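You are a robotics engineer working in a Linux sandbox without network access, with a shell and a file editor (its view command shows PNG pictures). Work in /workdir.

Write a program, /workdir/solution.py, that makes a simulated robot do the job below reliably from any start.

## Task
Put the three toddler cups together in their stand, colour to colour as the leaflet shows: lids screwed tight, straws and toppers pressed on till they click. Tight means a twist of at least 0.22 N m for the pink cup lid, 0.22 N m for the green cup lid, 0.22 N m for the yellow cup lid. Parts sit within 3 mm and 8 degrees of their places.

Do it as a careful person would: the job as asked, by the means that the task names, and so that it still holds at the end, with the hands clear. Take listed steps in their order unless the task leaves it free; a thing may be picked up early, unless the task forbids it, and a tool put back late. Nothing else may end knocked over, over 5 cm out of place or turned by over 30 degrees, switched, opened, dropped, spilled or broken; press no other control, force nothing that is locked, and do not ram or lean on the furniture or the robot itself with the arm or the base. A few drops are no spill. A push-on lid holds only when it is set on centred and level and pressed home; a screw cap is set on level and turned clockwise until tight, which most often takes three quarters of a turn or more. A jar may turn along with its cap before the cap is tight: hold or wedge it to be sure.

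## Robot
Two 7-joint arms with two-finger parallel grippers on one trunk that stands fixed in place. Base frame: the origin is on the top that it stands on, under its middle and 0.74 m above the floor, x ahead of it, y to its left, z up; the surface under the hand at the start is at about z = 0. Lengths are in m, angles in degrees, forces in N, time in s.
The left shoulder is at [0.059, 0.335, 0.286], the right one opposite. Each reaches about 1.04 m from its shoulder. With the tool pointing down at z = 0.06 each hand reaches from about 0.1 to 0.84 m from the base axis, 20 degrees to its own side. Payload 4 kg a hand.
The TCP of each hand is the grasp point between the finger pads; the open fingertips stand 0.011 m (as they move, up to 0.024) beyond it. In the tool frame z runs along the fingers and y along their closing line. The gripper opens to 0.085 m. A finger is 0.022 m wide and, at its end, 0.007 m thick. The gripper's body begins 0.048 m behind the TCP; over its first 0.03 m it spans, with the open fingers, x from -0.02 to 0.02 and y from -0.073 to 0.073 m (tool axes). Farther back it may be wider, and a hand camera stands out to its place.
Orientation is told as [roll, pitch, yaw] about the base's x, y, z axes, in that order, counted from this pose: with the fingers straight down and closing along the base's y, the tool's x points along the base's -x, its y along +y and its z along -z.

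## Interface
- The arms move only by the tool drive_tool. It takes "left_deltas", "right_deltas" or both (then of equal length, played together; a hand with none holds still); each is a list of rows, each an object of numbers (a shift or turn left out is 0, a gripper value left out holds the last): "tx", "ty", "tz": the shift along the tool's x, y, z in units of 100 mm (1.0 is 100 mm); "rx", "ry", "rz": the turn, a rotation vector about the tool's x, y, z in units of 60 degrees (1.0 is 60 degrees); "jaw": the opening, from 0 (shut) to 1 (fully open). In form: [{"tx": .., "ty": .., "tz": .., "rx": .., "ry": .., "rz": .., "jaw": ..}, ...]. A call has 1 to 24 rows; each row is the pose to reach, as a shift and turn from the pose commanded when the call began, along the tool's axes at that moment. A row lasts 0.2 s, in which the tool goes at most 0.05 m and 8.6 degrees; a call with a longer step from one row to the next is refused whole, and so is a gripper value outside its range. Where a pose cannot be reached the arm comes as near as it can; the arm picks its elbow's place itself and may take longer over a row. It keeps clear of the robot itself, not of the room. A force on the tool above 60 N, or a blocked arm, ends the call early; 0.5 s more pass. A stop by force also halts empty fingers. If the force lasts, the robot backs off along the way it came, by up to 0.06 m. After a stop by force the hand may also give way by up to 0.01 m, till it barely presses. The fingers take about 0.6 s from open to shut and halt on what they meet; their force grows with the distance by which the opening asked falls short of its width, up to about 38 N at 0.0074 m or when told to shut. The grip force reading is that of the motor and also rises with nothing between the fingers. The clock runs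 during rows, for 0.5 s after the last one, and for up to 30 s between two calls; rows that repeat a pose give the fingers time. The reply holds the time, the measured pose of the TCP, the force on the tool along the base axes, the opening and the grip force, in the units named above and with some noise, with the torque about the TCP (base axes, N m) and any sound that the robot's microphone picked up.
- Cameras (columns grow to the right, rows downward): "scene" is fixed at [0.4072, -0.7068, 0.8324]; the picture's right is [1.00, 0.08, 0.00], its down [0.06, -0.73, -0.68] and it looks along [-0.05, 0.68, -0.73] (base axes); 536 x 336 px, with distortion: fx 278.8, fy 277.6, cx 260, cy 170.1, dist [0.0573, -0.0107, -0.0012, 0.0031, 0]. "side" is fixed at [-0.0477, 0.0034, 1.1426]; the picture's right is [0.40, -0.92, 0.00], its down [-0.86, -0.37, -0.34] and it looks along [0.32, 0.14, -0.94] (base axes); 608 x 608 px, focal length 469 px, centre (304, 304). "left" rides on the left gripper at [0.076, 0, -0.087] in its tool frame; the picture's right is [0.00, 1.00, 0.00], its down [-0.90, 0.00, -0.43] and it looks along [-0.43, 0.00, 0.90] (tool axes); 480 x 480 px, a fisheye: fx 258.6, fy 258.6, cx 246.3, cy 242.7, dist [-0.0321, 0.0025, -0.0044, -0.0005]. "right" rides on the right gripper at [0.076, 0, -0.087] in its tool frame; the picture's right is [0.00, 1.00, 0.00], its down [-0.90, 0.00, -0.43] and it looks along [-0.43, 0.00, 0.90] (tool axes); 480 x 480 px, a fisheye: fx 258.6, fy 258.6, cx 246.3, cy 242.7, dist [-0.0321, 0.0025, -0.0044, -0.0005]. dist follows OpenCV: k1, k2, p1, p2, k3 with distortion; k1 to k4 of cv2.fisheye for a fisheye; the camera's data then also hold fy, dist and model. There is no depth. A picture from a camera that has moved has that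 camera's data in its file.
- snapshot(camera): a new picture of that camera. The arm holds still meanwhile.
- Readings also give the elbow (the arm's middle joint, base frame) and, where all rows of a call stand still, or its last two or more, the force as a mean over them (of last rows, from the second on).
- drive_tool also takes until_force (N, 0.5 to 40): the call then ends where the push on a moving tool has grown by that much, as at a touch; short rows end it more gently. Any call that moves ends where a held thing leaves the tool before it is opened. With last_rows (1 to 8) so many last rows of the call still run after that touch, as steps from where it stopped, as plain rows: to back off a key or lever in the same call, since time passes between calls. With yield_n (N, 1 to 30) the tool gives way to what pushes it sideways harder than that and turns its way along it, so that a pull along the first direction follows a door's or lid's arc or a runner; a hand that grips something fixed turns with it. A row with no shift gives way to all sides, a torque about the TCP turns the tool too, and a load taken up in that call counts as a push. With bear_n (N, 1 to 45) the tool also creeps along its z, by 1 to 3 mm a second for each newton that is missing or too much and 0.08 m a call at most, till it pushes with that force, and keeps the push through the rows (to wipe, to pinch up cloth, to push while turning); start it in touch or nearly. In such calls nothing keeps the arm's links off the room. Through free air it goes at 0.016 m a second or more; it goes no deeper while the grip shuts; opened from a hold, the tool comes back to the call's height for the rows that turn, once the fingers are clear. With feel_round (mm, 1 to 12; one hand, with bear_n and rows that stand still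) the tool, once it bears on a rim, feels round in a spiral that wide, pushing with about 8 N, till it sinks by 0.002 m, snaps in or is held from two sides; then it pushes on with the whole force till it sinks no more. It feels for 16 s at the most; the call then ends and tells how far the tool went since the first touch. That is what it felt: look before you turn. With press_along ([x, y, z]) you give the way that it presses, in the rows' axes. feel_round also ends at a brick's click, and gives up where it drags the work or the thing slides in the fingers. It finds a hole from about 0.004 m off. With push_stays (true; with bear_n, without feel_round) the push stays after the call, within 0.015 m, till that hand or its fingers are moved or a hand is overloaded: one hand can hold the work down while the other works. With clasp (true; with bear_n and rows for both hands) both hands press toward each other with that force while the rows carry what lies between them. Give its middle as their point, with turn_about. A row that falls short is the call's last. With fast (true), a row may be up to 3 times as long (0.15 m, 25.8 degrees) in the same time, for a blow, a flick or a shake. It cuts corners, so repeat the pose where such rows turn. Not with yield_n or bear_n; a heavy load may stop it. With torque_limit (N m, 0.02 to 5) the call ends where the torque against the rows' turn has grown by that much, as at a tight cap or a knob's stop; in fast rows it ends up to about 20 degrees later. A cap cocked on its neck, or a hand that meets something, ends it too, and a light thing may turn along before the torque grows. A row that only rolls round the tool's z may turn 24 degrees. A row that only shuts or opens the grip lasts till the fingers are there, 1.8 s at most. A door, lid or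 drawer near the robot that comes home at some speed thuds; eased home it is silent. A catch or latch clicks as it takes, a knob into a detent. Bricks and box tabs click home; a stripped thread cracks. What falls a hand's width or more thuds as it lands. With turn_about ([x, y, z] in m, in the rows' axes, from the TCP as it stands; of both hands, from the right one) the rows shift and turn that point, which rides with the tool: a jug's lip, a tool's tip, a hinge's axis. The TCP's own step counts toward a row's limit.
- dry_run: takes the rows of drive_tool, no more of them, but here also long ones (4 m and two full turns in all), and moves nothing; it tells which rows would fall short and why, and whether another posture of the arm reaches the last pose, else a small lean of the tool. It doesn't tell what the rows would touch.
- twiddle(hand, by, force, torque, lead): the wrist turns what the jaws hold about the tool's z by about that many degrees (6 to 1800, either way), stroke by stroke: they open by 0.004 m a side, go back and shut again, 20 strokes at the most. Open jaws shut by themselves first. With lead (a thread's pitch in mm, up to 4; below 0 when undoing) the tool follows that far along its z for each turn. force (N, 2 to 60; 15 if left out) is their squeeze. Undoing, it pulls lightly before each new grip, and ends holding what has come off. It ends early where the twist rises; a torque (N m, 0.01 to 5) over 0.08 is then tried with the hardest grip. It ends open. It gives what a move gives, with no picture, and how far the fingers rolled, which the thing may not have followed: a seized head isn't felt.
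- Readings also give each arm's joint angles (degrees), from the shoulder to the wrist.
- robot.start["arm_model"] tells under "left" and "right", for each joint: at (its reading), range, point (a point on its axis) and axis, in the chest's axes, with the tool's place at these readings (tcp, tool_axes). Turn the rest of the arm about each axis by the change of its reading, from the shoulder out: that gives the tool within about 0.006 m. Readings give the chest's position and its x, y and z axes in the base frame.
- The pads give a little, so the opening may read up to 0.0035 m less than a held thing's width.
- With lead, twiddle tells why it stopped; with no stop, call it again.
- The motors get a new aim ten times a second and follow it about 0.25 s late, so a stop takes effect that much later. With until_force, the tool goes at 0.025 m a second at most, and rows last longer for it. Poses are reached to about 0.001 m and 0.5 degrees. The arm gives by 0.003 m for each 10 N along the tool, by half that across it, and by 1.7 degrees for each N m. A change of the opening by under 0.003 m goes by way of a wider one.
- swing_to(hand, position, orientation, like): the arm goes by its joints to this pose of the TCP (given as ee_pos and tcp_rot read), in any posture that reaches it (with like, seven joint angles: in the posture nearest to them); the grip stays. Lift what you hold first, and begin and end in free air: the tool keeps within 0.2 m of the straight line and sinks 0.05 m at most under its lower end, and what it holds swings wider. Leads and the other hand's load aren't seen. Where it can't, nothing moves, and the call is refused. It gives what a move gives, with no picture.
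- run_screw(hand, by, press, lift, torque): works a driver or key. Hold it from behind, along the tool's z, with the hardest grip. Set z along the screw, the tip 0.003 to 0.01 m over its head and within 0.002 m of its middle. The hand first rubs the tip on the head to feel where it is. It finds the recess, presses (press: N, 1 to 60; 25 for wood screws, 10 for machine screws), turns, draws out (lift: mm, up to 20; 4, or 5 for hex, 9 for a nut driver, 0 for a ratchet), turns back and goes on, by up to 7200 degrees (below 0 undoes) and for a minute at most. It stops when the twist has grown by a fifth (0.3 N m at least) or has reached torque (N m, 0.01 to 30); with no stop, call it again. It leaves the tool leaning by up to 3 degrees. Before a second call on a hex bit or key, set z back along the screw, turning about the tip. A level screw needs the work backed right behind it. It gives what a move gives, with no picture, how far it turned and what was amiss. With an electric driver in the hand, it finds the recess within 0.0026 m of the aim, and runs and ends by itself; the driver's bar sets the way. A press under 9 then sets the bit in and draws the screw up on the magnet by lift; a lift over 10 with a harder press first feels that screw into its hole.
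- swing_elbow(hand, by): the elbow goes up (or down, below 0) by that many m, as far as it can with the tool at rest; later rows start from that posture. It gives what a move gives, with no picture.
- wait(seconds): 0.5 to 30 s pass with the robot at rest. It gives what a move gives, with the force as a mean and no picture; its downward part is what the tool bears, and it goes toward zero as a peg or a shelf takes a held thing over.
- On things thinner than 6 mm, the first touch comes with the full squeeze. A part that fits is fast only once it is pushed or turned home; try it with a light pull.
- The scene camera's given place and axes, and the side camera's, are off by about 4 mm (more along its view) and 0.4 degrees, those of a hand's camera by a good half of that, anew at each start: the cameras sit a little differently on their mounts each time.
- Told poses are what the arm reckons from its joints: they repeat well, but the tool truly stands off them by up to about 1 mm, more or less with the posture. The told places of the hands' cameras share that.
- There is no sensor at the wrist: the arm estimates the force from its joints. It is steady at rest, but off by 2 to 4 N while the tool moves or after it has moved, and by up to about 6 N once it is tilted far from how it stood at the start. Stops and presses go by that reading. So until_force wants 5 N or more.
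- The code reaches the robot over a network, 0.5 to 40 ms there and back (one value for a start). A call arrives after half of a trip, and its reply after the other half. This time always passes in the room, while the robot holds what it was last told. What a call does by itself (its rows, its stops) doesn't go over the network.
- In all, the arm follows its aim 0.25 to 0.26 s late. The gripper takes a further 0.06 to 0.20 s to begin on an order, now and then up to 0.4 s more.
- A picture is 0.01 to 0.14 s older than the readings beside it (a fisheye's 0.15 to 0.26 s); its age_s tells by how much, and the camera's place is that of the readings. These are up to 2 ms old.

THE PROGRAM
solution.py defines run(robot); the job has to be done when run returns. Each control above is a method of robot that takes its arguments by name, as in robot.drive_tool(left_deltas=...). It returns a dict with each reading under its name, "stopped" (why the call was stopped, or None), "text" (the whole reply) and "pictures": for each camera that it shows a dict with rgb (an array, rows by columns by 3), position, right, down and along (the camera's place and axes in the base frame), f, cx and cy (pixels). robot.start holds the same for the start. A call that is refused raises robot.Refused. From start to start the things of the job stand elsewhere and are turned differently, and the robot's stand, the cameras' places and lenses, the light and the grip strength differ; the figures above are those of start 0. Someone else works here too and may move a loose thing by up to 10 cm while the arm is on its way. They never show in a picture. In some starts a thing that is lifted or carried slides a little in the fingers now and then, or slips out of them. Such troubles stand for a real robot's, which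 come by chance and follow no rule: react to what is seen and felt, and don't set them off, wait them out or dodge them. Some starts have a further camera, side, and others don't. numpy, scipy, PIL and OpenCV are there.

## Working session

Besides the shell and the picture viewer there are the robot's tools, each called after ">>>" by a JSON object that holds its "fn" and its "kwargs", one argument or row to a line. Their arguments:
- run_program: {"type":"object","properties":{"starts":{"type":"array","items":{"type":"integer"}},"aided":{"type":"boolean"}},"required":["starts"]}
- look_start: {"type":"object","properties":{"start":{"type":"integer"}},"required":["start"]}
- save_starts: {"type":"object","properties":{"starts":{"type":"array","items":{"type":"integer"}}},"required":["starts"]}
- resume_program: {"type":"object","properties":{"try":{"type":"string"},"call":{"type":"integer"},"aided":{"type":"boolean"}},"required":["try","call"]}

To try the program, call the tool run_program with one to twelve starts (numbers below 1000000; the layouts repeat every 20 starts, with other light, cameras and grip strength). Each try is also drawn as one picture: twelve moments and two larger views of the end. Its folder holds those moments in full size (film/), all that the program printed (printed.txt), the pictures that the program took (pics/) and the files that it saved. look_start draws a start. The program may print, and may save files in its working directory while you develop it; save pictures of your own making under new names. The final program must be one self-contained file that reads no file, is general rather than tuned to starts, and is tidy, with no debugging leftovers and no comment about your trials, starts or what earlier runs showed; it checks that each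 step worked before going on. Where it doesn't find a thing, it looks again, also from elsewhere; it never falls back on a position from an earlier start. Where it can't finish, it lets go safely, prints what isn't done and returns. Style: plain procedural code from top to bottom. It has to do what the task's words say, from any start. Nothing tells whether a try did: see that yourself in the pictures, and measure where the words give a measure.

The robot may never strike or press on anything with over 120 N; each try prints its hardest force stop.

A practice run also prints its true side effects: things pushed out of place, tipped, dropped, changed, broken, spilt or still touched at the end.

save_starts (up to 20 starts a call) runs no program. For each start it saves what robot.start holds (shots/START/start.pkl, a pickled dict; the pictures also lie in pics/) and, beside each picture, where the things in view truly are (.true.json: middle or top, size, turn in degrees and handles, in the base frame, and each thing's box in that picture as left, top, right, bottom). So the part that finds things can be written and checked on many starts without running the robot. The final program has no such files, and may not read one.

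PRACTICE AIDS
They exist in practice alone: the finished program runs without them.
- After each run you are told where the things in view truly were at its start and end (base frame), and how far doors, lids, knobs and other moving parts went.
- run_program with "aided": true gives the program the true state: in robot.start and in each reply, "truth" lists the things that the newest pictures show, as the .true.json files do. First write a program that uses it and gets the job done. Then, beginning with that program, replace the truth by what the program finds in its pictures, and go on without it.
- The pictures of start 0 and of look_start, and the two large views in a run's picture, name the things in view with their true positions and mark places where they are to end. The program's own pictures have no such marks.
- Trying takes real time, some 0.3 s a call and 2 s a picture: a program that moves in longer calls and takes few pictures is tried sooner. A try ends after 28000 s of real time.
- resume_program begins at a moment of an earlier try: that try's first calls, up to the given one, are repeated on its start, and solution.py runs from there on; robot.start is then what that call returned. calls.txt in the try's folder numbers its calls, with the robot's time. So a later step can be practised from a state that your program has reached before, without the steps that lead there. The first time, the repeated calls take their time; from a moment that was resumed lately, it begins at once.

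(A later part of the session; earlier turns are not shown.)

```bash
cd /workdir && cat src/f_arm.py src/g_find.py
```

```text
# ---------------------------------------------------------------- the arms

SIDE = {"left": 1, "right": -1}
UPPER_ARM, FOREARM, HAND_LENGTH = .4208, .3143, .3095
JOINT_LOW = np.array([-175, -126, -175, 2, -175, -117, -175])
JOINT_HIGH = np.array([175, 126, 175, 145, 175, 117, 175])
CAMERA = np.array([.076, 0, -.087])
FULL_OPENING, PAD_HALF = .085, .011
FINGERS_DOWN = np.diag([-1.0, 1.0, -1.0])


def other(hand):
    return HANDS[1 - HANDS.index(hand)]


def shoulder(hand):
    return np.array([.06, .33 * SIDE[hand], .2858])


def joint_signs(hand):
    s = SIDE[hand]
    return np.array([-s, 1, s, 1, s, 1, s])


def spin(axis, radians):
    """Rotation matrices about the base's y (1) or z (2) axis."""
    i, j = (axis + 1) % 3, (axis + 2) % 3
    m = np.zeros(np.shape(radians) + (3, 3))
    m[..., axis, axis] = 1
    m[..., i, i] = m[..., j, j] = np.cos(radians)
    m[..., j, i], m[..., i, j] = np.sin(radians), -np.sin(radians)
    return m


def forward(hand, joints):
    """Elbow, wrist, TCP and tool axes at these joint angles."""
    a = np.moveaxis(np.radians(joints) * joint_signs(hand), -1, 0)
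    upper = spin(2, a[0]) @ spin(1, a[1])
    fore = upper @ spin(2, a[2]) @ spin(1, a[3])
    axes = fore @ spin(2, a[4]) @ spin(1, a[5]) @ spin(2, a[6] + np.pi)
    elbow = shoulder(hand) + UPPER_ARM * upper[..., 2]
    wrist = elbow + FOREARM * fore[..., 2]
    return elbow, wrist, wrist + HAND_LENGTH * axes[..., 2], axes


def postures(hand, tcp, axes, elbows=(0, -30, 30, -60, 60)):
    """Joint angles for a pose, with several elbows and both wrists; NaN where there are none."""
    reach = (tcp - HAND_LENGTH * axes[..., 2] - shoulder(hand))[..., None, :]
    twist = np.radians(elbows)
    with np.errstate(invalid="ignore"):
        bend = np.arccos((norm(reach) ** 2 - UPPER_ARM ** 2 - FOREARM ** 2) / (2 * UPPER_ARM * FOREARM))
        out, up = FOREARM * np.sin(bend), UPPER_ARM + FOREARM * np.cos(bend)
        flat = norm(reach[..., :2])
        aside = np.arcsin(out * np.sin(twist) / flat)
        pan = np.arctan2(reach[..., 1], reach[..., 0]) - aside
        lean = np.arctan2(flat * np.cos(aside), reach[..., 2]) - np.arctan2(out * np.cos(twist), up)
        fore = spin(2, pan) @ spin(1, lean) @ spin(2, twist) @ spin(1, bend)
        m = np.swapaxes(fore, -1, -2) @ (axes * [-1, -1, 1])[..., None, :, :]
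        joints = np.stack(np.broadcast_arrays(
            pan, lean, twist, bend, np.arctan2(m[..., 1, 2], m[..., 0, 2]),
            np.arccos(np.clip(m[..., 2, 2], -1, 1)), np.arctan2(m[..., 2, 1], -m[..., 2, 0])), -1)
        flipped = joints * [1, 1, 1, 1, 1, -1, 1] + np.pi * np.array([0, 0, 0, 0, 1, 0, 1])
        joints = np.degrees(np.concatenate([joints, flipped], -2)) * joint_signs(hand)
        return (joints + 180) % 360 - 180


def strain(joints):
    """A cost that grows near the joint limits and is infinite at them."""
    margin = np.minimum(joints - JOINT_LOW, JOINT_HIGH - joints) / [2, 1, 2, 1, 2, 1, 2]
    cost = (np.clip(22 - margin, 0, None) ** 2).sum(-1) / 6 + .25 * np.abs(joints[..., 2])
    return np.where(margin.min(-1) > 4, cost + .1 * np.abs(joints[..., 4]), np.inf)


def travel(a, b):
    difference = np.abs(a - b)
    return difference.max(-1) + .1 * difference.sum(-1)


def tool_axes(fingers, closing):
    return np.stack(np.broadcast_arrays(np.cross(closing, fingers), closing, fingers), -1)


def leaning(azimuth, tilt):
    """Tool axes with the camera toward this azimuth, and the hand leant that way by the tilt."""
    azimuth, tilt = np.broadcast_arrays(azimuth, np.radians(tilt))
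    fingers = -np.sin(tilt)[..., None] * heading(azimuth) - np.cos(tilt)[..., None] * UP
    return tool_axes(fingers, heading(azimuth - 90))


def fingertip(opening):
    """How far the fingertips stand beyond the TCP."""
    return np.sqrt(.0575 ** 2 - (opening / 2 - .0057) ** 2) - .033


def hand_spheres(opening):
    """The gripper, its camera and the wrist as spheres (x, y, z, radius) in tool axes."""
    y, z = opening / 2, fingertip(opening)
    finger = [(x, y + .0035, z - .003, .0037) for x in (-.008, -.0027, .0027, .008)]
    finger += [(x, y + .0065, z - back, .007) for x in (-.0047, .0047) for back in (.012, .021, .031)]
    finger += [(0, y + .012, z - .044, .014), (0, y + .017, z - .056, .016), (0, y / 2 + .033, -.075, .023),
               (0, .025, -.072, .023), (.06, .018, -.165, .033)]
    body = [(0, 0, -.07, .022), (0, 0, -.11, .045), (.079, 0, -.098, .026), (.05, 0, -.122, .024)]
    body += [(0, 0, -back, .052) for back in (.15, .19, .23, .27, .31)]
    return np.array(finger + [(x, -y, z, r) for x, y, z, r in finger] + body)


def load_spheres(kind, pose):
    """A held part as small spheres over its skin, in the axes of its pose."""
    points = [pose[0] + z * pose[1] + (r - .004) * circle(pose[1], 10 if r > .008 else 2)
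              for low, high, r in BULK[kind] for z in np.linspace(low, high, int((high - low) / .025) + 2)]
    points = np.concatenate(points)
    return np.c_[points, np.full(len(points), .004)]


def carried(spheres, tcp, axes):
    return spheres[:, :3] @ np.swapaxes(axes, -1, -2) + tcp[..., None, :]


def link_spheres(hand, joints):
    elbow, wrist = (p[..., None, :] for p in forward(hand, joints)[:2])
    share = np.linspace(0, 1, 6)[:, None]
    return np.concatenate([elbow + .5 * share * (shoulder(hand) - elbow), wrist + share * (elbow - wrist)], -2)


# ---------------------------------------------------------------- what stands in the way

def part_cylinders(kind, pose, margin=0.):
    return [rod(pose[0] + pose[1] * (low - margin), pose[0] + pose[1] * (high + margin), r + margin)
            for low, high, r in BULK[kind]]


def rod(start, end, radius):
    start, end = np.array(start), np.array(end)
    return [*(start + end) / 2, *unit(end - start), norm(end - start) / 2, radius]


def slab(xs, ys, zs, frame=np.zeros(3)):
    """A box given by its spans in a frame (x, y, heading): middle, half sizes and axes."""
    spans = np.array([xs, ys, zs])
    return in_base(frame, spans.mean(1)), np.ptp(spans, axis=1) / 2, turn(UP, frame[2])


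def pegs():
    """The rack's pegs: top and radius."""
    return [(in_base(world["trays"][0], [ahead, aside, top]), radius) for aside in (-.089, 0, .089)
            for ahead, top, radius in ((.105, .040, .008), (-.102, .015, .0115))]


def solids(cylinders):
    return np.reshape(cylinders, (-1, 8)), [], np.zeros((0, 4))


def obstacles(hand=None, without=None, partner=None):
    """Cylinders, boxes and spheres that one hand must avoid; partner is the other arm's posture."""
    cylinders = [rod((0, 0, 0), (0, 0, 1.2), .06)]
    cylinders += [rod(at_height(shoulder(h), 0), at_height(shoulder(h), .36), .054) for h in HANDS]
    boxes = [slab((-9, 9), (-9, 9), (-9, 0))]
    if "corner" in world:
        x, y = world["corner"]
        boxes += [slab((x - .008, 9), (-9, 9), (-9, 9)), slab((-9, 9), (y + 1.29, 9), (-9, 9)),
                  slab((x - .16, 9), (-9, y - .08), (-9, 9)), slab((-9, x - .085), (y + 1.081, 9), (-9, .128))]
        x, y = TRAY_HALF
        for tray in world["trays"]:
            boxes += [slab((-x, x), (-y, y), (0, TRAY_FLOOR), tray)]
            boxes += [slab(xs, ys, (0, TRAY_RIM), tray) for way in (1, -1) for xs, ys in
                      (((way * x, way * (x - .007)), (-y, y)), ((-x, x), (way * y, way * (y - .007))))]
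        cylinders += [rod(at_height(top, 0), top, radius + .002) for top, radius in pegs()]
    if "stand" in world:
        cylinders += [rod(ring_place(colour, 0), ring_place(colour, RING_TOP), .035) for colour in COLOURS]
        boxes += [slab((-.15, .15), (-.056, .044), (0, PLATE_TOP), world["stand"])]
    for part in world["parts"]:
        if part["pose"] is not None and part is not without:
            cylinders += part_cylinders(part["kind"], part["pose"], .002 * (not part["seated"]))
    spheres = np.zeros((0, 4))
    if hand:
        joints = joints_of(other(hand)) if partner is None else partner
        own = hand_spheres(world["readings"][other(hand) + "_width"])
        links = link_spheres(other(hand), joints)
        spheres = np.r_[np.c_[carried(own, *forward(other(hand), joints)[2:]), own[:, 3] + .004][own[:, 3] > .005],
                        np.c_[links, np.full(len(links), .075)]]
    return np.array(cylinders), boxes, spheres


def distance(points, things):
    """The distance from each point to the nearest obstacle, exact up to about 0.1."""
    cylinders, boxes, spheres = things
    flat = np.nan_to_num(points.reshape(-1, 3))
    least = np.full(len(flat), .2)
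    for middle, half, axes in boxes:
        gap = np.abs((flat - middle) @ axes) - half
        least = np.minimum(least, np.where(gap.max(1) > 0, norm(np.maximum(gap, 0)), gap.max(1)))
    if "leaflet" in world:
        off = flat - at_height(world["leaflet"], 0)
        gap = np.c_[off @ LEAFLET_FACE - .008, np.abs(off[:, 1]) - LEAFLET_HALF, off[:, 2] - LEAFLET_TOP]
        least = np.minimum(least, np.where(gap.max(1) > 0, np.maximum(.8 * norm(np.maximum(gap, 0)), gap.max(1)),
                                           gap.max(1)))
    square = (flat ** 2).sum(1)[:, None]
    low, high = flat.min(0) - .1, flat.max(0) + .1
    for shapes in (cylinders, spheres):
        size = shapes[:, -2:].sum(1) if shapes is cylinders else shapes[:, 3]
        shapes = shapes[((shapes[:, :3] > low - size[:, None]) & (shapes[:, :3] < high + size[:, None])).all(1)]
        apart = square - 2 * flat @ shapes[:, :3].T + (shapes[:, :3] ** 2).sum(1)
        if shapes.shape[1] == 4:
            gaps = np.sqrt(np.abs(apart)) - shapes[:, 3]
        else:
            along = flat @ shapes[:, 3:6].T - (shapes[:, :3] * shapes[:, 3:6]).sum(1)
            radial, axial = np.sqrt(np.abs(apart - along ** 2)) - shapes[:, 7], np.abs(along) - shapes[:, 6]
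            gaps = np.maximum(np.maximum(radial, axial), np.sqrt(np.maximum(radial, 0) ** 2 + np.maximum(axial, 0) ** 2)
                              - (np.maximum(radial, axial) < 0))
        least = np.minimum(least, gaps.min(1, initial=1))
    return least.reshape(points.shape[:-1])


def hand_clearance(spheres, tcp, axes, things):
    return (distance(carried(spheres, tcp, axes), things) - spheres[:, 3]).min(-1)


def arm_clearance(hand, joints, things):
    return distance(link_spheres(hand, joints), things).min(-1) - .062


def in_sight(eye, point, things, short=.035):
    """Whether nothing stands between a camera and a point."""
    steps = np.arange(short, norm(eye - point) - .03, .008)
    return len(steps) == 0 or distance(point + steps[:, None] * unit(eye - point), things).min() > 0


# ---------------------------------------------------------------- finding the parts

def floor_at(point):
    if (np.abs(in_frame(world["stand"], point)[:2] + [0, .006]) < [.15, .05]).all():
        return PLATE_TOP
    return TRAY_FLOOR * any((np.abs(in_frame(tray, point)[:2]) < TRAY_HALF).all() for tray in world["trays"])


def resting(kind, middle, tilt, azimuth=0.):
    """The pose of a part that rests with its middle over a point, its axis tilted that way."""
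    axis = np.cos(np.radians(tilt)) * UP + np.sin(np.radians(tilt)) * heading(azimuth)
    lowest = min(z * axis[2] - r * norm(axis[:2]) for z, r in PROFILES[kind])
    return at_height(middle - axis * length_of(kind) / 2, floor_at(middle) - lowest), axis


def is_upright(pose):
    return abs(pose[1][2]) > .99


def slack(pose, shift, swing=0., lift=0.):
    """The freedoms of a resting part: over the table, and round and about if it lies."""
    shifts = [(shift, 0, 0), (0, shift, 0)] + [(0, 0, lift)] * (lift > 0)
    if is_upright(pose):
        return freedoms(shifts)
    return freedoms(shifts, [swing * UP, min(swing, 4) * across(pose[1])[0]])


def all_ways(pose, shift, swing):
    return freedoms(shift * np.eye(3), swing * np.array(across(pose[1])))


def best_views(views, point, things, count):
    """The nearest views that show a point."""
    showing = [view for view in views if sample(view["clear"], project(view, point)) > .5]
    showing.sort(key=lambda view: norm(view["eye"] - point))
    return [view for view in showing[:count + 3] if in_sight(view["eye"], point, things)][:count]


def tint(part):
    return None if part["kind"] == "seal" else part["colour"]


def on_table(points):
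    """Which points lie over the open table top."""
    x, y = world["corner"]
    off = points[..., :2] - world["leaflet"]
    in_front = (off[..., 0] < -.004) | (np.abs(off[..., 1]) > LEAFLET_HALF + .004)
    within = (points[..., :2] > [x - .7, y - .005]) & (points[..., :2] < [x - .005, y + 1.085])
    return in_front & within.all(-1) & (norm(points[..., :2]) > .055)


def table_grid(cell):
    x, y = world["corner"]
    return level_grid(np.arange(x - .72, x + .04, cell), np.arange(y - .08, y + 1.12, cell), .016)


def colour_spots(views, colour, things):
    """Places on the table where something of this colour is."""
    grid = table_grid(.003)
    seen = merged(views, lambda view: view["masks"][colour], grid).astype(np.float32) * on_table(grid)
    seen = cv2.GaussianBlur(seen, (0, 0), 1.5) + .3 * cv2.GaussianBlur(seen, (0, 0), 6)
    spots = [grid[i, j] for i, j in peaks(seen, 13, 30) if seen[i, j] > .25]
    return [spot for spot in spots if distance(spot + .016 * UP, things) > 0][:9]


def rough_fit(kind, colour, spot, tilt, views):
    """The best place, and heading, for a part with this tilt near a spot; and its match."""
    standing = tilt % 180 == 0
    steps = np.linspace(-.012, .012, 9) if standing else np.linspace(-.02, .02, 11)
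    twists = np.pad(level_grid(steps, steps, 0).reshape(-1, 3), ((0, 0), (0, 3)))
    pose, score = None, -1
    for azimuth in np.arange(0, 360, 360 if standing else 30):
        scores = match(kind, colour, resting(kind, spot, tilt, azimuth), views[:2], twists, spot, 3)
        if scores.max() > score:
            pose, score = resting(kind, spot + twists[scores.argmax(), :3], tilt, azimuth), scores.max()
    if score < .15:
        return pose, score
    return search(kind, colour, pose, views, slack(pose, .003, 10, 0 if standing else .002), 4, 100)


def free_fit(kind, colour, pose, views, above=-1.):
    """The best pose of a part that may lean on something, from a rough one; and its match."""
    for shift, swing in ((.007, 14), (.003, 6)):
        pose, score = search(kind, colour, pose, views, all_ways(pose, shift, swing), 6, 200, above)
    return pose, score


def tube_guesses(views):
    """Poses of toppled seals along the thin pale streaks that the views show."""
    cell = .002
    grid = table_grid(cell)
    x, y = np.meshgrid(*[np.arange(-7, 8) * cell] * 2, indexing="ij")
    layers = [merged(views, lambda view: np.log(view["rgb"][..., 1] + 40), grid * [1, 1, z / .016]).astype(np.float32)
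              for z in (.011, .016, .021)]
    pale = ramp(merged(views, lambda view: view["pale"], grid).astype(np.float32), .2, .5) * on_table(grid)
    best, best_azimuth = np.zeros(pale.shape), np.zeros(pale.shape)
    for angle in np.arange(0, 180, 6):
        ux, uy, _ = heading(angle)
        bands = [(np.abs(x * ux + y * uy) < .011) * np.exp(-((y * ux - x * uy - offset) / .0016) ** 2)
                 for offset in (0, .0065, -.0065)]
        ridges = []
        for layer in layers:
            middle, left, right = (cv2.filter2D(layer, -1, band / band.sum()) for band in bands)
            ridges.append(pale * np.arctan(20 * (middle - np.maximum(left, right) + .15 * np.abs(left - right))))
        for azimuth in (angle, angle + 180):
            beyond, *tube = (np.roll(ridges[k], np.round(-ahead * heading(azimuth)[:2] / cell).astype(int), (0, 1))
                             for k, ahead in ((0, -.068), (0, -.036), (1, -.015), (2, .006)))
            score = np.mean(tube, 0) + np.min(tube, 0) - np.maximum(beyond, 0)
            best_azimuth[score > best] = azimuth
            best = np.maximum(best, score)
    return [resting("seal", grid[i, j] + shift * heading(best_azimuth[i, j]), 76, best_azimuth[i, j] + back)
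            for i, j in peaks(best, 11, 28) if best[i, j] > .05 for shift, back in ((0, 0), (-.02, 180))]


def seal_fit(pose, views):
    """A seal's pose near a guess, and its match."""
    ways = all_ways(pose, .002, 2)
    if not is_upright(pose):
        side = across(pose[1])[0]
        slides = np.array([[*(ahead * unit(pose[1] * [1, 1, 0]) + aside * side + up * UP), 0, 0, yaw]
                           for ahead in np.arange(-.034, .035, .002) for aside in (-.004, 0, .004)
                           for up in (0, .004) for yaw in (-.06, 0, .06)])
        middle = middle_of("seal", pose)
        pose = shifted_pose(pose, middle, slides[match("seal", None, pose, views[:2], slides, middle, 3).argmax()])
        ways = freedoms([.003 * pose[1], .002 * side, .003 * UP], [3 * UP, 4 * side])
    pose, score = search("seal", None, pose, views[:3], ways, 4, 120)
    return search("seal", None, pose, views, .4 * ways, 3, 120) if score > .15 else (pose, score)


def adopt(candidates, missing, least):
    """Gives each missing part the best of the poses found for it that is not taken up by another."""
    for score, kind, colour, pose in sorted(candidates, key=lambda candidate: -candidate[0]):
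        takers = [part for part in missing if part["pose"] is None and (part["kind"], tint(part)) == (kind, colour)]
        if score > least and takers and on_table(middle_of(kind, pose)):
            taken = solids([cylinder for part in world["parts"] if part["pose"]
                            for cylinder in part_cylinders(part["kind"], part["pose"])])
            if distance(pose[0] + np.outer([.2, .5, .85], pose[1]) * length_of(kind), taken).min() > .003:
                takers[0].update(pose=pose, score=score)


def find_parts(views, missing, near=None):
    """Looks for the missing parts in these views, everywhere or within 0.16 m of a point."""
    def wanted(colour):
        return sorted({part["kind"] for part in missing if part["pose"] is None and tint(part) == colour})

    def in_range(point):
        return near is None or norm((point - near)[:2]) < .16

    candidates = []
    for upright in (True, False):
        things = obstacles()
        for colour in filter(wanted, COLOURS):
            for spot in filter(in_range, colour_spots(views, colour, things)):
                showing = best_views(views, spot, things, 4)
                for kind in wanted(colour):
                    for tilt in RESTS[kind][:1] if upright else RESTS[kind]:
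                        pose, score = rough_fit(kind, colour, spot, tilt, showing)
                        candidates.append((score, kind, colour, pose))
                        if not upright and score > .2:
                            pose, score = free_fit(kind, colour, pose, showing)
                            candidates.append((score - .08, kind, colour, pose))
        adopt(candidates, missing, .55 if upright else .3)
    if wanted(None):
        things = obstacles()
        for guess in tube_guesses(views) + [(at_height(top, TRAY_FLOOR), UP) for top, _ in pegs()]:
            if in_range(guess[0]):
                pose, score = seal_fit(guess, best_views(views, middle_of("seal", guess), things, 6))
                doubted = any(norm(middle_of("seal", pose) - place) < .015 for place in world["doubted"])
                candidates.append((score - .1 * doubted, "seal", None, pose))
        adopt(candidates, missing, .25)
```

```bash
cd /workdir && cat src/h_move.py src/i_plan.py
```

```text
# ---------------------------------------------------------------- moving
# Whatever goes wrong on the way raises RuntimeError; the main loop recovers from it.

def command(name, **arguments):
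    reply = getattr(world["robot"], name)(**arguments)
    if "left_ee_pos" in reply:
        world["readings"] = reply
    if "snap" in reply["text"] and world["current"]:
        world["current"]["clicked"] = True
    reason = reply.get("stopped") or ""
    if any(words in reason for words in ("left the tool", "blocked", "passed its limit")):
        raise RuntimeError(reason)
    return reply


def joints_of(hand):
    return np.array(world["readings"][hand + "_joint angles"])


def opening_of(hand):
    return world["readings"][hand + "_width"]


def look(hand):
    command("wait", seconds=.5)
    return make_view(hand, command("snapshot", camera=hand)["pictures"][hand], world["readings"])


def set_opening(hand, opening):
    command("drive_tool", **{hand + "_deltas": [{"jaw": float(min(1, opening / FULL_OPENING))}]})


def drive(hand, tcp, axes, step=.02, **options):
    """Moves the tool in a straight line, by this step a row."""
    start, start_axes = tool_pose(hand)
    shift, twist = (tcp - start) @ start_axes, Rotation.from_matrix(start_axes.T @ axes).as_rotvec(degrees=True)
    count = int(np.clip(np.ceil(max(norm(shift) / step, norm(twist) / 4)), 1, 24))
    whole = np.r_[shift / .1, twist / 60]
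    rows = [dict(zip(("tx", "ty", "tz", "rx", "ry", "rz"), (whole * (k + 1) / count).tolist())) for k in range(count)]
    return command("drive_tool", **{hand + "_deltas": rows}, **options)


def roll(hand, degrees, step, **options):
    """Turns the tool about its own axis, clockwise as seen from the wrist."""
    count = int(np.clip(np.ceil(abs(degrees) / step), 1, 24))
    rows = [{"rz": float(degrees / 60 * (k + 1) / count)} for k in range(count)]
    return command("drive_tool", **{hand + "_deltas": rows}, **options)


def rise(hand, by, step=.012, **options):
    tcp, axes = tool_pose(hand)
    return drive(hand, tcp + by * UP, axes, step, **options)


def is_near(hand, tcp, axes, metres, degrees):
    here, here_axes = tool_pose(hand)
    return norm(here - tcp) < metres and angle_between(here_axes.T, axes.T).max() < degrees


def align(hand, tcp, axes, tries=3):
    """Brings the tool exactly to a pose close by."""
    for _ in range(tries):
        if not is_near(hand, tcp, axes, .00025, .2):
            drive(hand, tcp, axes)


def hand_shape(hand):
    """The hand and what it holds, as spheres in tool axes."""
    loads = [load_spheres(part["kind"], part["in hand"]) for part in world["parts"] if part.get("holder") == hand]
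    return np.concatenate([hand_spheres(opening_of(hand))] + loads)


def swing_is_clear(hand, start, end, offset, spheres, things, margin):
    """Whether the arm can go from one posture to another; offset is the model's error at the first."""
    share = np.linspace(0, 1, int(travel(start, end) / 1.5) + 4)[:, None]
    joints = start + share * (end - start)
    tcp, axes = forward(hand, joints)[2:]
    tcp = tcp + (1 - share) * offset
    bulge = norm(np.cross(tcp - tcp[0], unit(tcp[-1] - tcp[0]))).max()
    if bulge > .16 or tcp[:, 2].min() < tcp[[0, -1], 2].min() - .035:
        return False
    strides = norm(np.diff(carried(spheres[-1:], tcp, axes)[:, 0], axis=0)) + norm(np.diff(tcp, axis=0))
    gone = np.r_[0, np.cumsum(strides)] / 2
    for room, enough in ((hand_clearance(spheres, tcp, axes, things), margin),
                         (arm_clearance(hand, joints, things), .005)):
        needed = np.minimum(room[0] + 7 * margin * gone, room[-1] + 7 * margin * (gone[-1] - gone)) - .002
        if (room < np.minimum(needed, enough)).any():
            return False
    return True


def nearest_posture(hand, tcp, axes, like):
    """The easiest posture for a pose, coming from another; and its cost, infinite if there is none."""
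    options = postures(hand, tcp, axes)
    cost = np.nan_to_num(strain(options) + travel(options, like), nan=np.inf, posinf=np.inf)
    best = cost.argmin(-1)[..., None]
    return np.take_along_axis(options, best[..., None], -2)[..., 0, :], cost.min(-1)


def waypoints(hand, start, goal, spheres, things, margin, count):
    """Roomy postures above and round the two ends of a way, and between them."""
    groups = [start + rng.uniform(-.1, 1.1, (8 * count, 1)) * (goal - start) + rng.normal(0, 20, (8 * count, 7))]
    for end in (start, goal):
        tcp, axes = forward(hand, end)[2:]
        shifts = rng.normal(0, .04, (4 * count, 3)) + rng.uniform(0, .2, (4 * count, 1)) * (UP - axes[:, 2]) / 2
        turns = rng.normal(0, 10, (4 * count, 3))
        shifts[:4], turns[:4] = np.outer([.03, .07, .12, .2], UP), 0
        axes = Rotation.from_rotvec(turns, degrees=True).as_matrix() @ axes
        groups.append(nearest_posture(hand, tcp + shifts, axes, end)[0])
    stops = []
    for group, least, most in zip(groups, (2 * margin, margin, margin), (count, count // 3, count // 3)):
        group = group[np.isfinite(strain(group))]
        if len(group):
            room = hand_clearance(spheres, *forward(hand, group)[2:], things)
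            stops += list(group[(room > least) & (arm_clearance(hand, group, things) > .005)][:most])
    return stops


def route(hand, goal, margin, count, direct):
    """Postures to swing through, one after another, from here to the goal; or None."""
    start, spheres, things = joints_of(hand), hand_shape(hand), obstacles(hand)
    offset = tool_pose(hand)[0] - forward(hand, start)[2]
    if direct and swing_is_clear(hand, start, goal, offset, spheres, things, margin):
        return [goal]
    nodes = np.array([start, goal] + waypoints(hand, start, goal, spheres, things, margin, count))
    cost = travel(nodes[:, None], nodes[None]) + 15
    cost[0, 1] = np.inf
    clear = set()
    for _ in range(15 * count):
        before = dijkstra(cost, indices=0, return_predecessors=True)[1]
        path = [1]
        while path[0] > 0:
            path.insert(0, before[path[0]])
        if path[0] < 0:
            return None
        for a, b in zip(path, path[1:]):
            if (a, b) in clear or swing_is_clear(hand, nodes[a], nodes[b], offset * (a == 0), spheres, things, margin):
                clear.add((a, b))
            else:
                cost[a, b] = cost[b, a] = np.inf
                break
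        else:
            return list(nodes[path[1:]])
    return None


def go(hand, tcp, axes, like=None):
    """Swings the arm to a pose in free air, along a clear way."""
    goal, cost = nearest_posture(hand, tcp, axes, joints_of(hand) if like is None else like)
    if not np.isfinite(cost):
        raise RuntimeError("a pose is out of reach")
    if travel(goal, joints_of(hand)) < 10 and is_near(hand, tcp, axes, .002, 2):
        return
    if hand_clearance(hand_shape(hand), tcp, axes, obstacles(hand)) < -.001:
        raise RuntimeError("there is no room for the hand")
    direct = True
    for margin, count in ((.02, 40), (.012, 60), (.008, 90), (.006, 90)):
        path = route(hand, goal, margin, count, direct)
        try:
            for joints in path or ():
                position, turned = forward(hand, joints)[2:]
                orientation = Rotation.from_matrix(turned @ FINGERS_DOWN).as_euler("xyz", degrees=True)
                command("swing_to", hand=hand, position=position.tolist(), orientation=orientation.tolist(),
                        like=joints.tolist())
        except world["robot"].Refused:
            direct, path = False, None
        if path:
            return
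    raise RuntimeError("there is no clear way for the arm")


def parked(hand):
    """The pose and posture in which an arm waits."""
    tcp, axes = np.array([.29, .5 if hand == "left" else -.42, .34]), leaning(0, 0)
    return tcp, axes, postures(hand, tcp, axes)[0]


def park(hand):
    go(hand, *parked(hand))


def ready(hand, opening):
    """Gets the other arm out of the way, and opens this hand where there is room for that."""
    park(other(hand))
    if abs(opening_of(hand) - opening) > .003:
        room = hand_clearance(hand_spheres(opening), *tool_pose(hand), obstacles(hand))
        if opening > opening_of(hand) and room < 0:
            park(hand)
        set_opening(hand, opening)
# ---------------------------------------------------------------- choosing grips and viewpoints

def grips_of(kind, holds=None):
    """Ways to hold a part: its pose in tool axes, its width there, the hand's lean and a cost."""
    grips = []
    for low, high, width, cost in holds or HOLDS[kind]:
        tip = fingertip(width)
        corners = np.array([(x, 0, tip - z) for x in (-PAD_HALF, PAD_HALF) for z in (0, .02)])
        for lean in np.arange(-135, 136, 15):
            axis = np.array([np.sin(np.radians(lean)), 0, -np.cos(np.radians(lean))])
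            for aside, depth in ((0, .007), (-.006, .004), (.006, .004)) if lean else ((0, .007),):
                anchor = np.array([aside, 0, tip - depth])
                for extra in (0, .005):
                    foot = anchor - axis * (low + extra + ((anchor - corners) @ axis).max())
                    line = foot + np.arange(low, high, .001)[:, None] * axis
                    bite = np.sum((np.abs(line[:, 0]) < PAD_HALF - .0005) & (line[:, 2] < tip - .0005))
                    ball = foot + .026 * axis
                    if bite >= 7 and (kind != "topper" or abs(ball[0]) < .007 and ball[2] < tip - .004):
                        grips.append({"in hand": (foot, axis), "width": width, "lean": abs(lean),
                                      "cost": cost + 2 * max(0, 14 - bite) + 1000 * (extra + abs(aside))})
    return grips


def tilt_cost(degrees):
    return .6 * degrees + .008 * degrees ** 2


def tool_on(pose, in_hand, closing):
    """The tool's pose when it holds a part at this pose, with its closing line as near to this as can be."""
    def frame(axis, line):
        line = unit(line - axis * (line @ axis)[..., None])
        return tool_axes(axis, line)

    axes = frame(pose[1], np.asarray(closing, float)) @ frame(in_hand[1], np.array([0, 1., 0])).T
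    return pose[0] - axes @ in_hand[0], axes


def split_at(things, point):
    """Obstacles as two sets: what lies flat or stands right under a point, and the rest."""
    cylinders, boxes, spheres = things
    under = norm(cylinders[:, :2] - point[:2]) < .008
    flat = [box for box in boxes if box[0][2] + box[1][2] < RING_TOP]
    tall = [box for box in boxes if box[0][2] + box[1][2] >= RING_TOP]
    return (cylinders[under], flat, spheres[:0]), (cylinders[~under], tall, spheres)


def crowding(spheres, tcp, axes, support, hazards):
    """A cost that grows as the hand nears a hazard, and is infinite where it touches anything."""
    points = carried(spheres, tcp, axes)
    room = distance(points, hazards) - spheres[:, 3]
    free = (room.min(-1) > 0) & ((distance(points, support) - spheres[:, 3]).min(-1) > 0)
    return np.where(free, 10 * (np.clip(1 - room / .012, 0, 1) ** 2).sum(-1), np.inf)


def stances(hand, kind, pose, grip, lift, things):
    """The ways for one hand to stand at a part with this grip, come up to it and lift it."""
    tcp, axes = tool_on(pose, grip["in hand"], circle(pose[1], 24))
    fingers = axes[:, :, 2]
    ends = [tcp, tcp - STAND_OFF * fingers, tcp + lift * UP]
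    joints = [postures(hand, end, axes) for end in ends]
    cost = np.max([strain(q) for q in joints], 0) + tilt_cost(angle_between(fingers, -UP))[:, None]
    cost[fingers[:, 2] > -.1] = np.inf
    usable = np.isfinite(cost).any(1)
    if not usable.any():
        return None
    tcp, axes, fingers, cost, joints = tcp[usable], axes[usable], fingers[usable], cost[usable], joints[0][usable]
    shut, sets = hand_spheres(grip["width"]), split_at(things, pose[0])
    tight = np.max([crowding(shut, tcp + share * lift * UP, axes, *sets) for share in (0, .5, 1)], 0)
    openings = np.minimum(grip["width"] + np.array([.018, .009]), FULL_OPENING)
    wide = [extra + np.max([crowding(hand_spheres(opening), tcp, axes, *sets),
                            crowding(hand_spheres(opening), tcp - .3 * STAND_OFF * fingers, axes, *sets),
                            crowding(hand_spheres(max(opening, PEEP)), tcp - STAND_OFF * fingers, axes, *sets)], 0)
            for opening, extra in zip(openings, (0, 12))]
    cost = cost + np.maximum(tight, np.min(wide, 0))[:, None]
    i, k = np.nonzero(np.isfinite(cost))
    room = arm_clearance(hand, joints[i, k], things) if len(i) else np.zeros(0)
    i, k, room = i[room > 0], k[room > 0], room[room > 0]
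    if not len(i):
        return None
    return {"closing": axes[i, :, 1], "joints": joints[i, k], "opening": openings[np.argmin(wide, 0)][i],
            "cost": cost[i, k] + 800 * np.clip(.04 - room, 0, 1)}


def stance_at(options, k):
    return {key: values[k] for key, values in options.items()}


def lift_for(part):
    """How far a loose part has to be lifted to hang clear."""
    foot = part["pose"][0]
    in_ring = any(norm((foot - ring_place(colour, 0))[:2]) < .025 for colour in COLOURS)
    return max(LIFT, in_ring * (HOVER[part["kind"]] - foot[2]))


def plan_carry(part, goal, lift):
    """The best hand, grip and two stances for taking a part to a goal pose; or None."""
    kind, best = part["kind"], None
    things = {hand: obstacles(hand, part_of(kind, part["colour"]), parked(other(hand))[2]) for hand in HANDS}

    def least_cost(grip):
        tilts = [abs(angle_between(pose[1], UP) - grip["lean"]) for pose in (part["pose"], goal)]
        return grip["cost"] + sum(map(tilt_cost, tilts))

    for grip in sorted(grips_of(kind), key=least_cost):
        if least_cost(grip) > (best["cost"] - 20 if best else 300):
            break
        body = solids(part_cylinders(kind, grip["in hand"]))
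        if hand_clearance(hand_spheres(grip["width"] + .009), np.zeros(3), np.eye(3), body) < -.0005:
            continue
        for hand in HANDS:
            pick = stances(hand, kind, part["pose"], grip, lift_for(part), things[hand])
            put = pick and stances(hand, kind, goal, grip, lift, things[hand])
            if not put:
                continue
            way = travel(pick["joints"], joints_of(hand))
            cost = (pick["cost"] + .1 * way - 15 * (way < 25))[:, None] + put["cost"] + grip["cost"]
            cost += .2 * travel(pick["joints"][:, None], put["joints"]) + 50 * part["failed with"].count(hand)
            i, j = np.unravel_index(cost.argmin(), cost.shape)
            if not best or cost[i, j] < best["cost"]:
                best = {"hand": hand, "grip": grip, "cost": cost[i, j],
                        "pick": stance_at(pick, i), "put": stance_at(put, j)}
    return best


def plan_put(part, goal, lift, like):
    """The stance for putting a held part down as it now sits in the fingers."""
    hand = part["holder"]
    put = stances(hand, part["kind"], goal, part, lift, obstacles(hand))
    if not put:
        raise RuntimeError("it sits badly in the fingers")
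    return stance_at(put, (put["cost"] + .5 * travel(put["joints"], like)).argmin())


def viewpoint(hand, part, target, axes, like, aside=0., slant=0.):
    """Where the tool, turned this way, best stands for a close look at a point of a part; or None."""
    spheres, things, screens = hand_shape(hand), obstacles(hand), obstacles(hand, part)
    pitch, sideways, far = (grid.ravel() for grid in np.meshgrid(
        np.radians([-22, -12, 0, 10, 22, 32, 42]), [-.3, -.15, 0, .15, .3], np.arange(.14, .33, .02)))
    rays = unit(np.stack([-np.sin(pitch), sideways, np.cos(pitch)], -1))
    tcp = target - (far[:, None] * rays + CAMERA) @ axes.T
    joints, effort = nearest_posture(hand, tcp, axes, like)
    cost = 600 * far + .3 * effort + 60 * np.abs(np.abs(sideways) - aside)
    cost += (.5 + slant / 20) * np.abs(angle_between(rays @ axes.T, -UP) - slant)
    own = np.zeros((0, 8)), [], spheres[spheres[:, 2] > -.05] + [0, 0, 0, .015]
    for k in np.argsort(cost):
        if (np.isfinite(cost[k]) and hand_clearance(spheres, tcp[k], axes, things) > .018
                and arm_clearance(hand, joints[k], things) > .005
                and in_sight(CAMERA, CAMERA + far[k] * rays[k], own, .01)
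                and in_sight(tcp[k] + axes @ CAMERA, target, screens)):
            return tcp[k], axes, joints[k]
    return None
```

```bash
cd /workdir && cat src/j_sight.py
```

```text
# ---------------------------------------------------------------- looking closely

def part_of(kind, colour):
    return next(part for part in world["parts"] if (part["kind"], part["colour"]) == (kind, colour))


def beneath(part):
    level = STEPS.index(part["kind"])
    return part_of(STEPS[level - 1], part["colour"]) if level else None


def loose_parts():
    return [part for part in world["parts"] if not part["seated"] and not part["holder"]]


def stack_of(colour):
    return [part for part in world["parts"] if part["seated"] and part["colour"] == colour]


def seat_of(part):
    """The pose in which a part is set into the stand."""
    below = beneath(part)
    place = below["pose"][0] if below else ring_place(part["colour"], 0)
    return at_height(place, LID_SET_ON if part["kind"] == "lid" else SEATED[part["kind"]]), UP


def held_pose(part, readings=None):
    tcp, axes = tool_pose(part["holder"], readings)
    return tcp + axes @ part["in hand"][0], axes @ part["in hand"][1]


def blanked(view, parts):
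    """A view without the pixels that these parts cover."""
    clear = view["clear"].copy()
    for part in parts:
        pose = held_pose(part, view["source"][2]) if part["holder"] else part["pose"]
        for low, high, radius in BULK[part["kind"]] if pose else ():
            rims = [pose[0] + z * pose[1] + (radius + .002) * circle(pose[1], 16) for z in (low, high)]
            pixels = project(view, np.concatenate(rims))
            if np.abs(pixels).max() < 2000:
                cv2.fillConvexPoly(clear, cv2.convexHull(np.round(pixels).astype(np.int32)), 0)
    return {**view, "clear": clear}


def unscreened(views, part):
    """The views without the other parts that stand nearer to the camera than this one."""
    def reach(view, it):
        return norm(view["eye"] - middle_of(it["kind"], it["pose"]))

    def screens(view, it):
        below = it["seated"] and part["seated"] and it["colour"] == part["colour"]
        return it["holder"] or (it["pose"] is not None and not below and reach(view, it) < reach(view, part))

    return [blanked(view, [it for it in world["parts"] if it is not part and screens(view, it)]) for view in views]


def share_shown(view, part):
    points = outline(part["kind"], part["pose"], view)[0]
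    return np.mean(sample(view["clear"], project(view, points)) > .5)


def has_gone(part, view):
    """Whether a view shows the place of a loose part well, and the part isn't there."""
    kind, pose = part["kind"], part["pose"]
    middle, (seen,) = middle_of(kind, pose), unscreened([view], part)
    return (norm(middle - view["eye"]) < .32 and share_shown(seen, part) > .7
            and in_sight(view["eye"], middle, obstacles(without=part))
            and search(kind, tint(part), pose, [seen], slack(pose, .004, 5, .002), 5, 100)[1] < LEAST_MATCH)


def refresh(view, point):
    """Looks for those loose parts round a point that aren't where they were; returns them."""
    gone = [part for part in loose_parts()
            if part["pose"] and norm((part["pose"][0] - point)[:2]) < .2 and has_gone(part, view)]
    places = [middle_of(part["kind"], part["pose"]) for part in gone]
    world["doubted"] += places
    for part in gone:
        part["pose"] = None
    for part, place in zip(gone, places):
        find_parts([blanked(view, world["parts"])], [part], place)
    return gone


def measure(part, views):
    """Refines a loose part's pose from close views; returns its match."""
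    kind, views = part["kind"], unscreened(views, part)
    ways = freedoms(np.diag([.004, .004, .002]), 4 * np.array(across(part["pose"][1])))
    pose, score = search(kind, tint(part), part["pose"], views, ways)
    pose = polish(kind, pose, views, ways, part["pose"])[0]
    level = resting(kind, middle_of(kind, pose), 0 if pose[1][2] > 0 else 180)
    if kind != "seal" and angle_between(pose[1], level[1]) < 7 and abs(pose[0][2] - level[0][2]) < .003:
        pose = polish(kind, level, views, slack(level, .003))[0]
    part["pose"] = pose
    return score


def measure_in_hand(part, view):
    """Corrects the pose of a held part where it has slid or turned in the fingers; returns its match."""
    kind, colour, pose = part["kind"], tint(part), held_pose(part)
    views = [blanked(view, stack_of(colour))]
    tcp, axes = tool_pose(part["holder"])
    x, y, z = axes.T
    middle, pads = middle_of(kind, pose), tcp + (fingertip(part["width"]) - .01) * z
    swivel = np.radians(6) * np.r_[np.cross(y, middle - pads), y]
    ways = np.r_[freedoms([.003 * x, .004 * z, .0002 * y], [(4 if kind == "topper" else .3) * np.cross(y, pose[1])]),
                 [swivel]]

    def score_of(guess):
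        return match(kind, colour, guess, views, np.zeros((1, 6)), middle)[0]

    guess, (found, score) = pose, search(kind, colour, pose, views, ways)
    for degrees in (-15, 15, -30, 30, -45, 45) if score < .6 else ():
        turned = shifted_pose(pose, pads, np.r_[0, 0, 0, np.radians(degrees) * y])
        far_found, far_score = search(kind, colour, turned, views, 1.5 * ways)
        if far_score > score + .1:
            guess, found, score = far_found, far_found, far_score
    found = polish(kind, found, views, ways, guess)[0]
    if score_of(found) > max(score_of(pose) + .1, LEAST_MATCH):
        part["in hand"] = (found[0] - tcp) @ axes, found[1] @ axes
    return score_of(held_pose(part))


def move_stand(stand):
    """Takes the stand, and all that it holds, to be at a new pose."""
    for part in world["parts"]:
        if part["seated"]:
            foot, axis = part["pose"]
            part["pose"] = in_base(stand, in_frame(world["stand"], foot)), turn(UP, stand[2] - world["stand"][2]) @ axis
    world["stand"] = stand


def measure_stand(views):
    """Refines the stand's pose from its dots; False if they aren't where they were."""
    sights = sight_dots([blanked(view, world["parts"]) for view in views], world["stand"])

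    def misfit(x):
        places = dot_places(world["stand"] + x * [.001, .001, 1])
        return np.concatenate([(project(view, places[k]) - pixel) / .3 for view, k, pixel in sights] + [x / [5, 5, 1]])

    if sights:
        change = least_squares(misfit, np.full(3, .1), diff_step=.05, loss="soft_l1").x
        move_stand(world["stand"] + change * [.001, .001, 1])
    return bool(sights)


def measure_stack(part, views):
    """Refines where a stack stands from one of its parts; False if that isn't seen there."""
    kind, views, ways = part["kind"], unscreened(views, part), slack(part["pose"], .002)
    pose, score = search(kind, tint(part), part["pose"], views, ways, above=SHOWS_FROM[kind])
    if score > LEAST_MATCH and kind not in CLICKING:
        foot = polish(kind, pose, views, ways, above=SHOWS_FROM[kind])[0][0]
        for it in stack_of(part["colour"]):
            it["pose"] = at_height(foot, it["pose"][0][2]), UP
    return score > LEAST_MATCH - .1 * (kind in CLICKING)


def measure_seat(part, views):
    """Refines the place where a part is to go in; False if what takes it isn't seen."""
    found, below = measure_stand(views), beneath(part)
    if part["kind"] == "topper":
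        found = measure_stack(beneath(below), views)
        below["pose"] = polish("straw", below["pose"], unscreened(views, below), slack(below["pose"], .001),
                               above=SHOWS_FROM["straw"])[0]
    elif below:
        found = measure_stack(below, views)
    return found


def is_seen_seated(part, hand):
    """Looks, if need be from several sides, whether a part sits where it was put."""
    if part["kind"] not in CLICKING and measure_stack(part, [look(hand)]):
        return True
    top = part["pose"][0] + length_of(part["kind"]) * UP
    for azimuth in bearing(tool_pose(hand)[1][:, 1]) + np.array([90, 180, 0, -90]):
        spot = viewpoint(hand, part, top, leaning(azimuth, 0), joints_of(hand), slant=42)
        if spot:
            go(hand, *spot)
            if measure_stack(part, [look(hand)]):
                return True
    return False


def lid_offset(lid, views):
    """The height of a lid's rim and its tilt."""
    views, ways = unscreened(views, lid), all_ways(lid["pose"], .003, 3)
    pose = search("lid", lid["colour"], lid["pose"], views, ways, above=SHOWS_FROM["lid"])[0]
    foot, axis = polish("lid", pose, views, ways, above=SHOWS_FROM["lid"])[0]
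    return foot[2], angle_between(axis, UP)


# ---------------------------------------------------------------- looking the table over

def look_round(hand, shift=(0, 0), azimuth=0.):
    """Views of this arm's side of the table from above."""
    ready(hand, FULL_OPENING)
    views = []
    for place in SURVEY[hand]:
        place = np.r_[np.add(place, shift), .27]
        while hand_clearance(hand_shape(hand), place, leaning(azimuth, 0), obstacles(hand)) < .02 and place[2] < .33:
            place[2] += .02
        try:
            go(hand, place, leaning(azimuth, 0))
            views.append(look(hand))
        except RuntimeError as trouble:
            print("A viewpoint is left out:", trouble)
    return views


def calibrate_camera(hand, views):
    """Adds views of the stand from three sides, and finds the camera's mounting error."""
    park(other(hand))
    for _ in range(3):
        place, close = np.array([min(world["stand"][0], .33) - .03, world["stand"][1], .19]), []
        for azimuth in bearing(place - shoulder(hand)) + np.array([0, 115, -115]):
            try:
                go(hand, place, leaning(azimuth, 0))
                close.append(look(hand))
            except RuntimeError as trouble:
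                print("A viewpoint is left out:", trouble)
        if len(sight_dots(close, world["stand"])) >= 5:
            calibrate(hand, views + close)
            return
        views = []
        stand = find_stand(close or look_round(hand))
        world["stand"] = world["stand"] if stand is None else stand
    raise RuntimeError("the stand's dots can't be seen")


def take_stock(views):
    """Finds the stand and all loose parts anew in views of the whole table."""
    stand = find_stand(views) if not measure_stand(views) else None
    if stand is not None:
        move_stand(stand)
        measure_stand(views)
    strays = [part for part in loose_parts() if part["tries"] and (not beneath(part) or beneath(part)["seated"])]
    for part in loose_parts():
        part["pose"] = None
    for part in strays:
        kind, seat = part["kind"], seat_of(part)
        showing = best_views(views, seat[0] + length_of(kind) * UP, obstacles(), 4)
        pose, score = free_fit(kind, tint(part), seat, showing, SHOWS_FROM[kind])
        if score > .5 and pose[0][2] > seat[0][2] - .004:
            part["pose"] = pose
    stacks = [part for part in world["parts"] if part["pose"]]
    find_parts([blanked(view, stacks) for view in views], loose_parts())


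def survey():
    """Looks the whole table over again, each time from other places."""
    world["surveys"] += 1
    shift = .03 * heading(137. * world["surveys"])[:2] - [.02, 0]
    take_stock([view for hand in HANDS for view in look_round(hand, shift, 15. * (-1) ** world["surveys"])])
    world["unsure"] = False


def get_bearings(start):
    """Learns the room, the cameras' errors and where everything lies."""
    for hand in HANDS:
        picture = start["pictures"][hand]
        world["gains"][hand] = white_balance(picture["rgb"]).astype(np.float32)
        world["lever"][hand] = camera_axes(picture) @ (np.array(picture["position"]) - start[hand + "_ee_pos"])
    for shift in ((0, 0), (-.04, .03), (-.02, -.04)):
        views = {hand: look_round(hand, shift) for hand in HANDS}
        for hand in HANDS:
            gains = [white_balance(view["source"][1]["rgb"]) for view in views[hand]]
            world["gains"][hand] = np.median(gains, 0).astype(np.float32)
            views[hand] = [make_view(*view["source"]) for view in views[hand]]
        stand = find_stand(views["left"] + views["right"])
        if stand is not None:
            break
    else:
        raise RuntimeError("the stand can't be found")
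    world["stand"] = stand
    find_room(views["left"] + views["right"])
    for hand in HANDS[::-1]:
        calibrate_camera(hand, views[hand])
    views = [make_view(*view["source"]) for view in views["left"] + views["right"]]
    find_room(views)
    take_stock(views)
```

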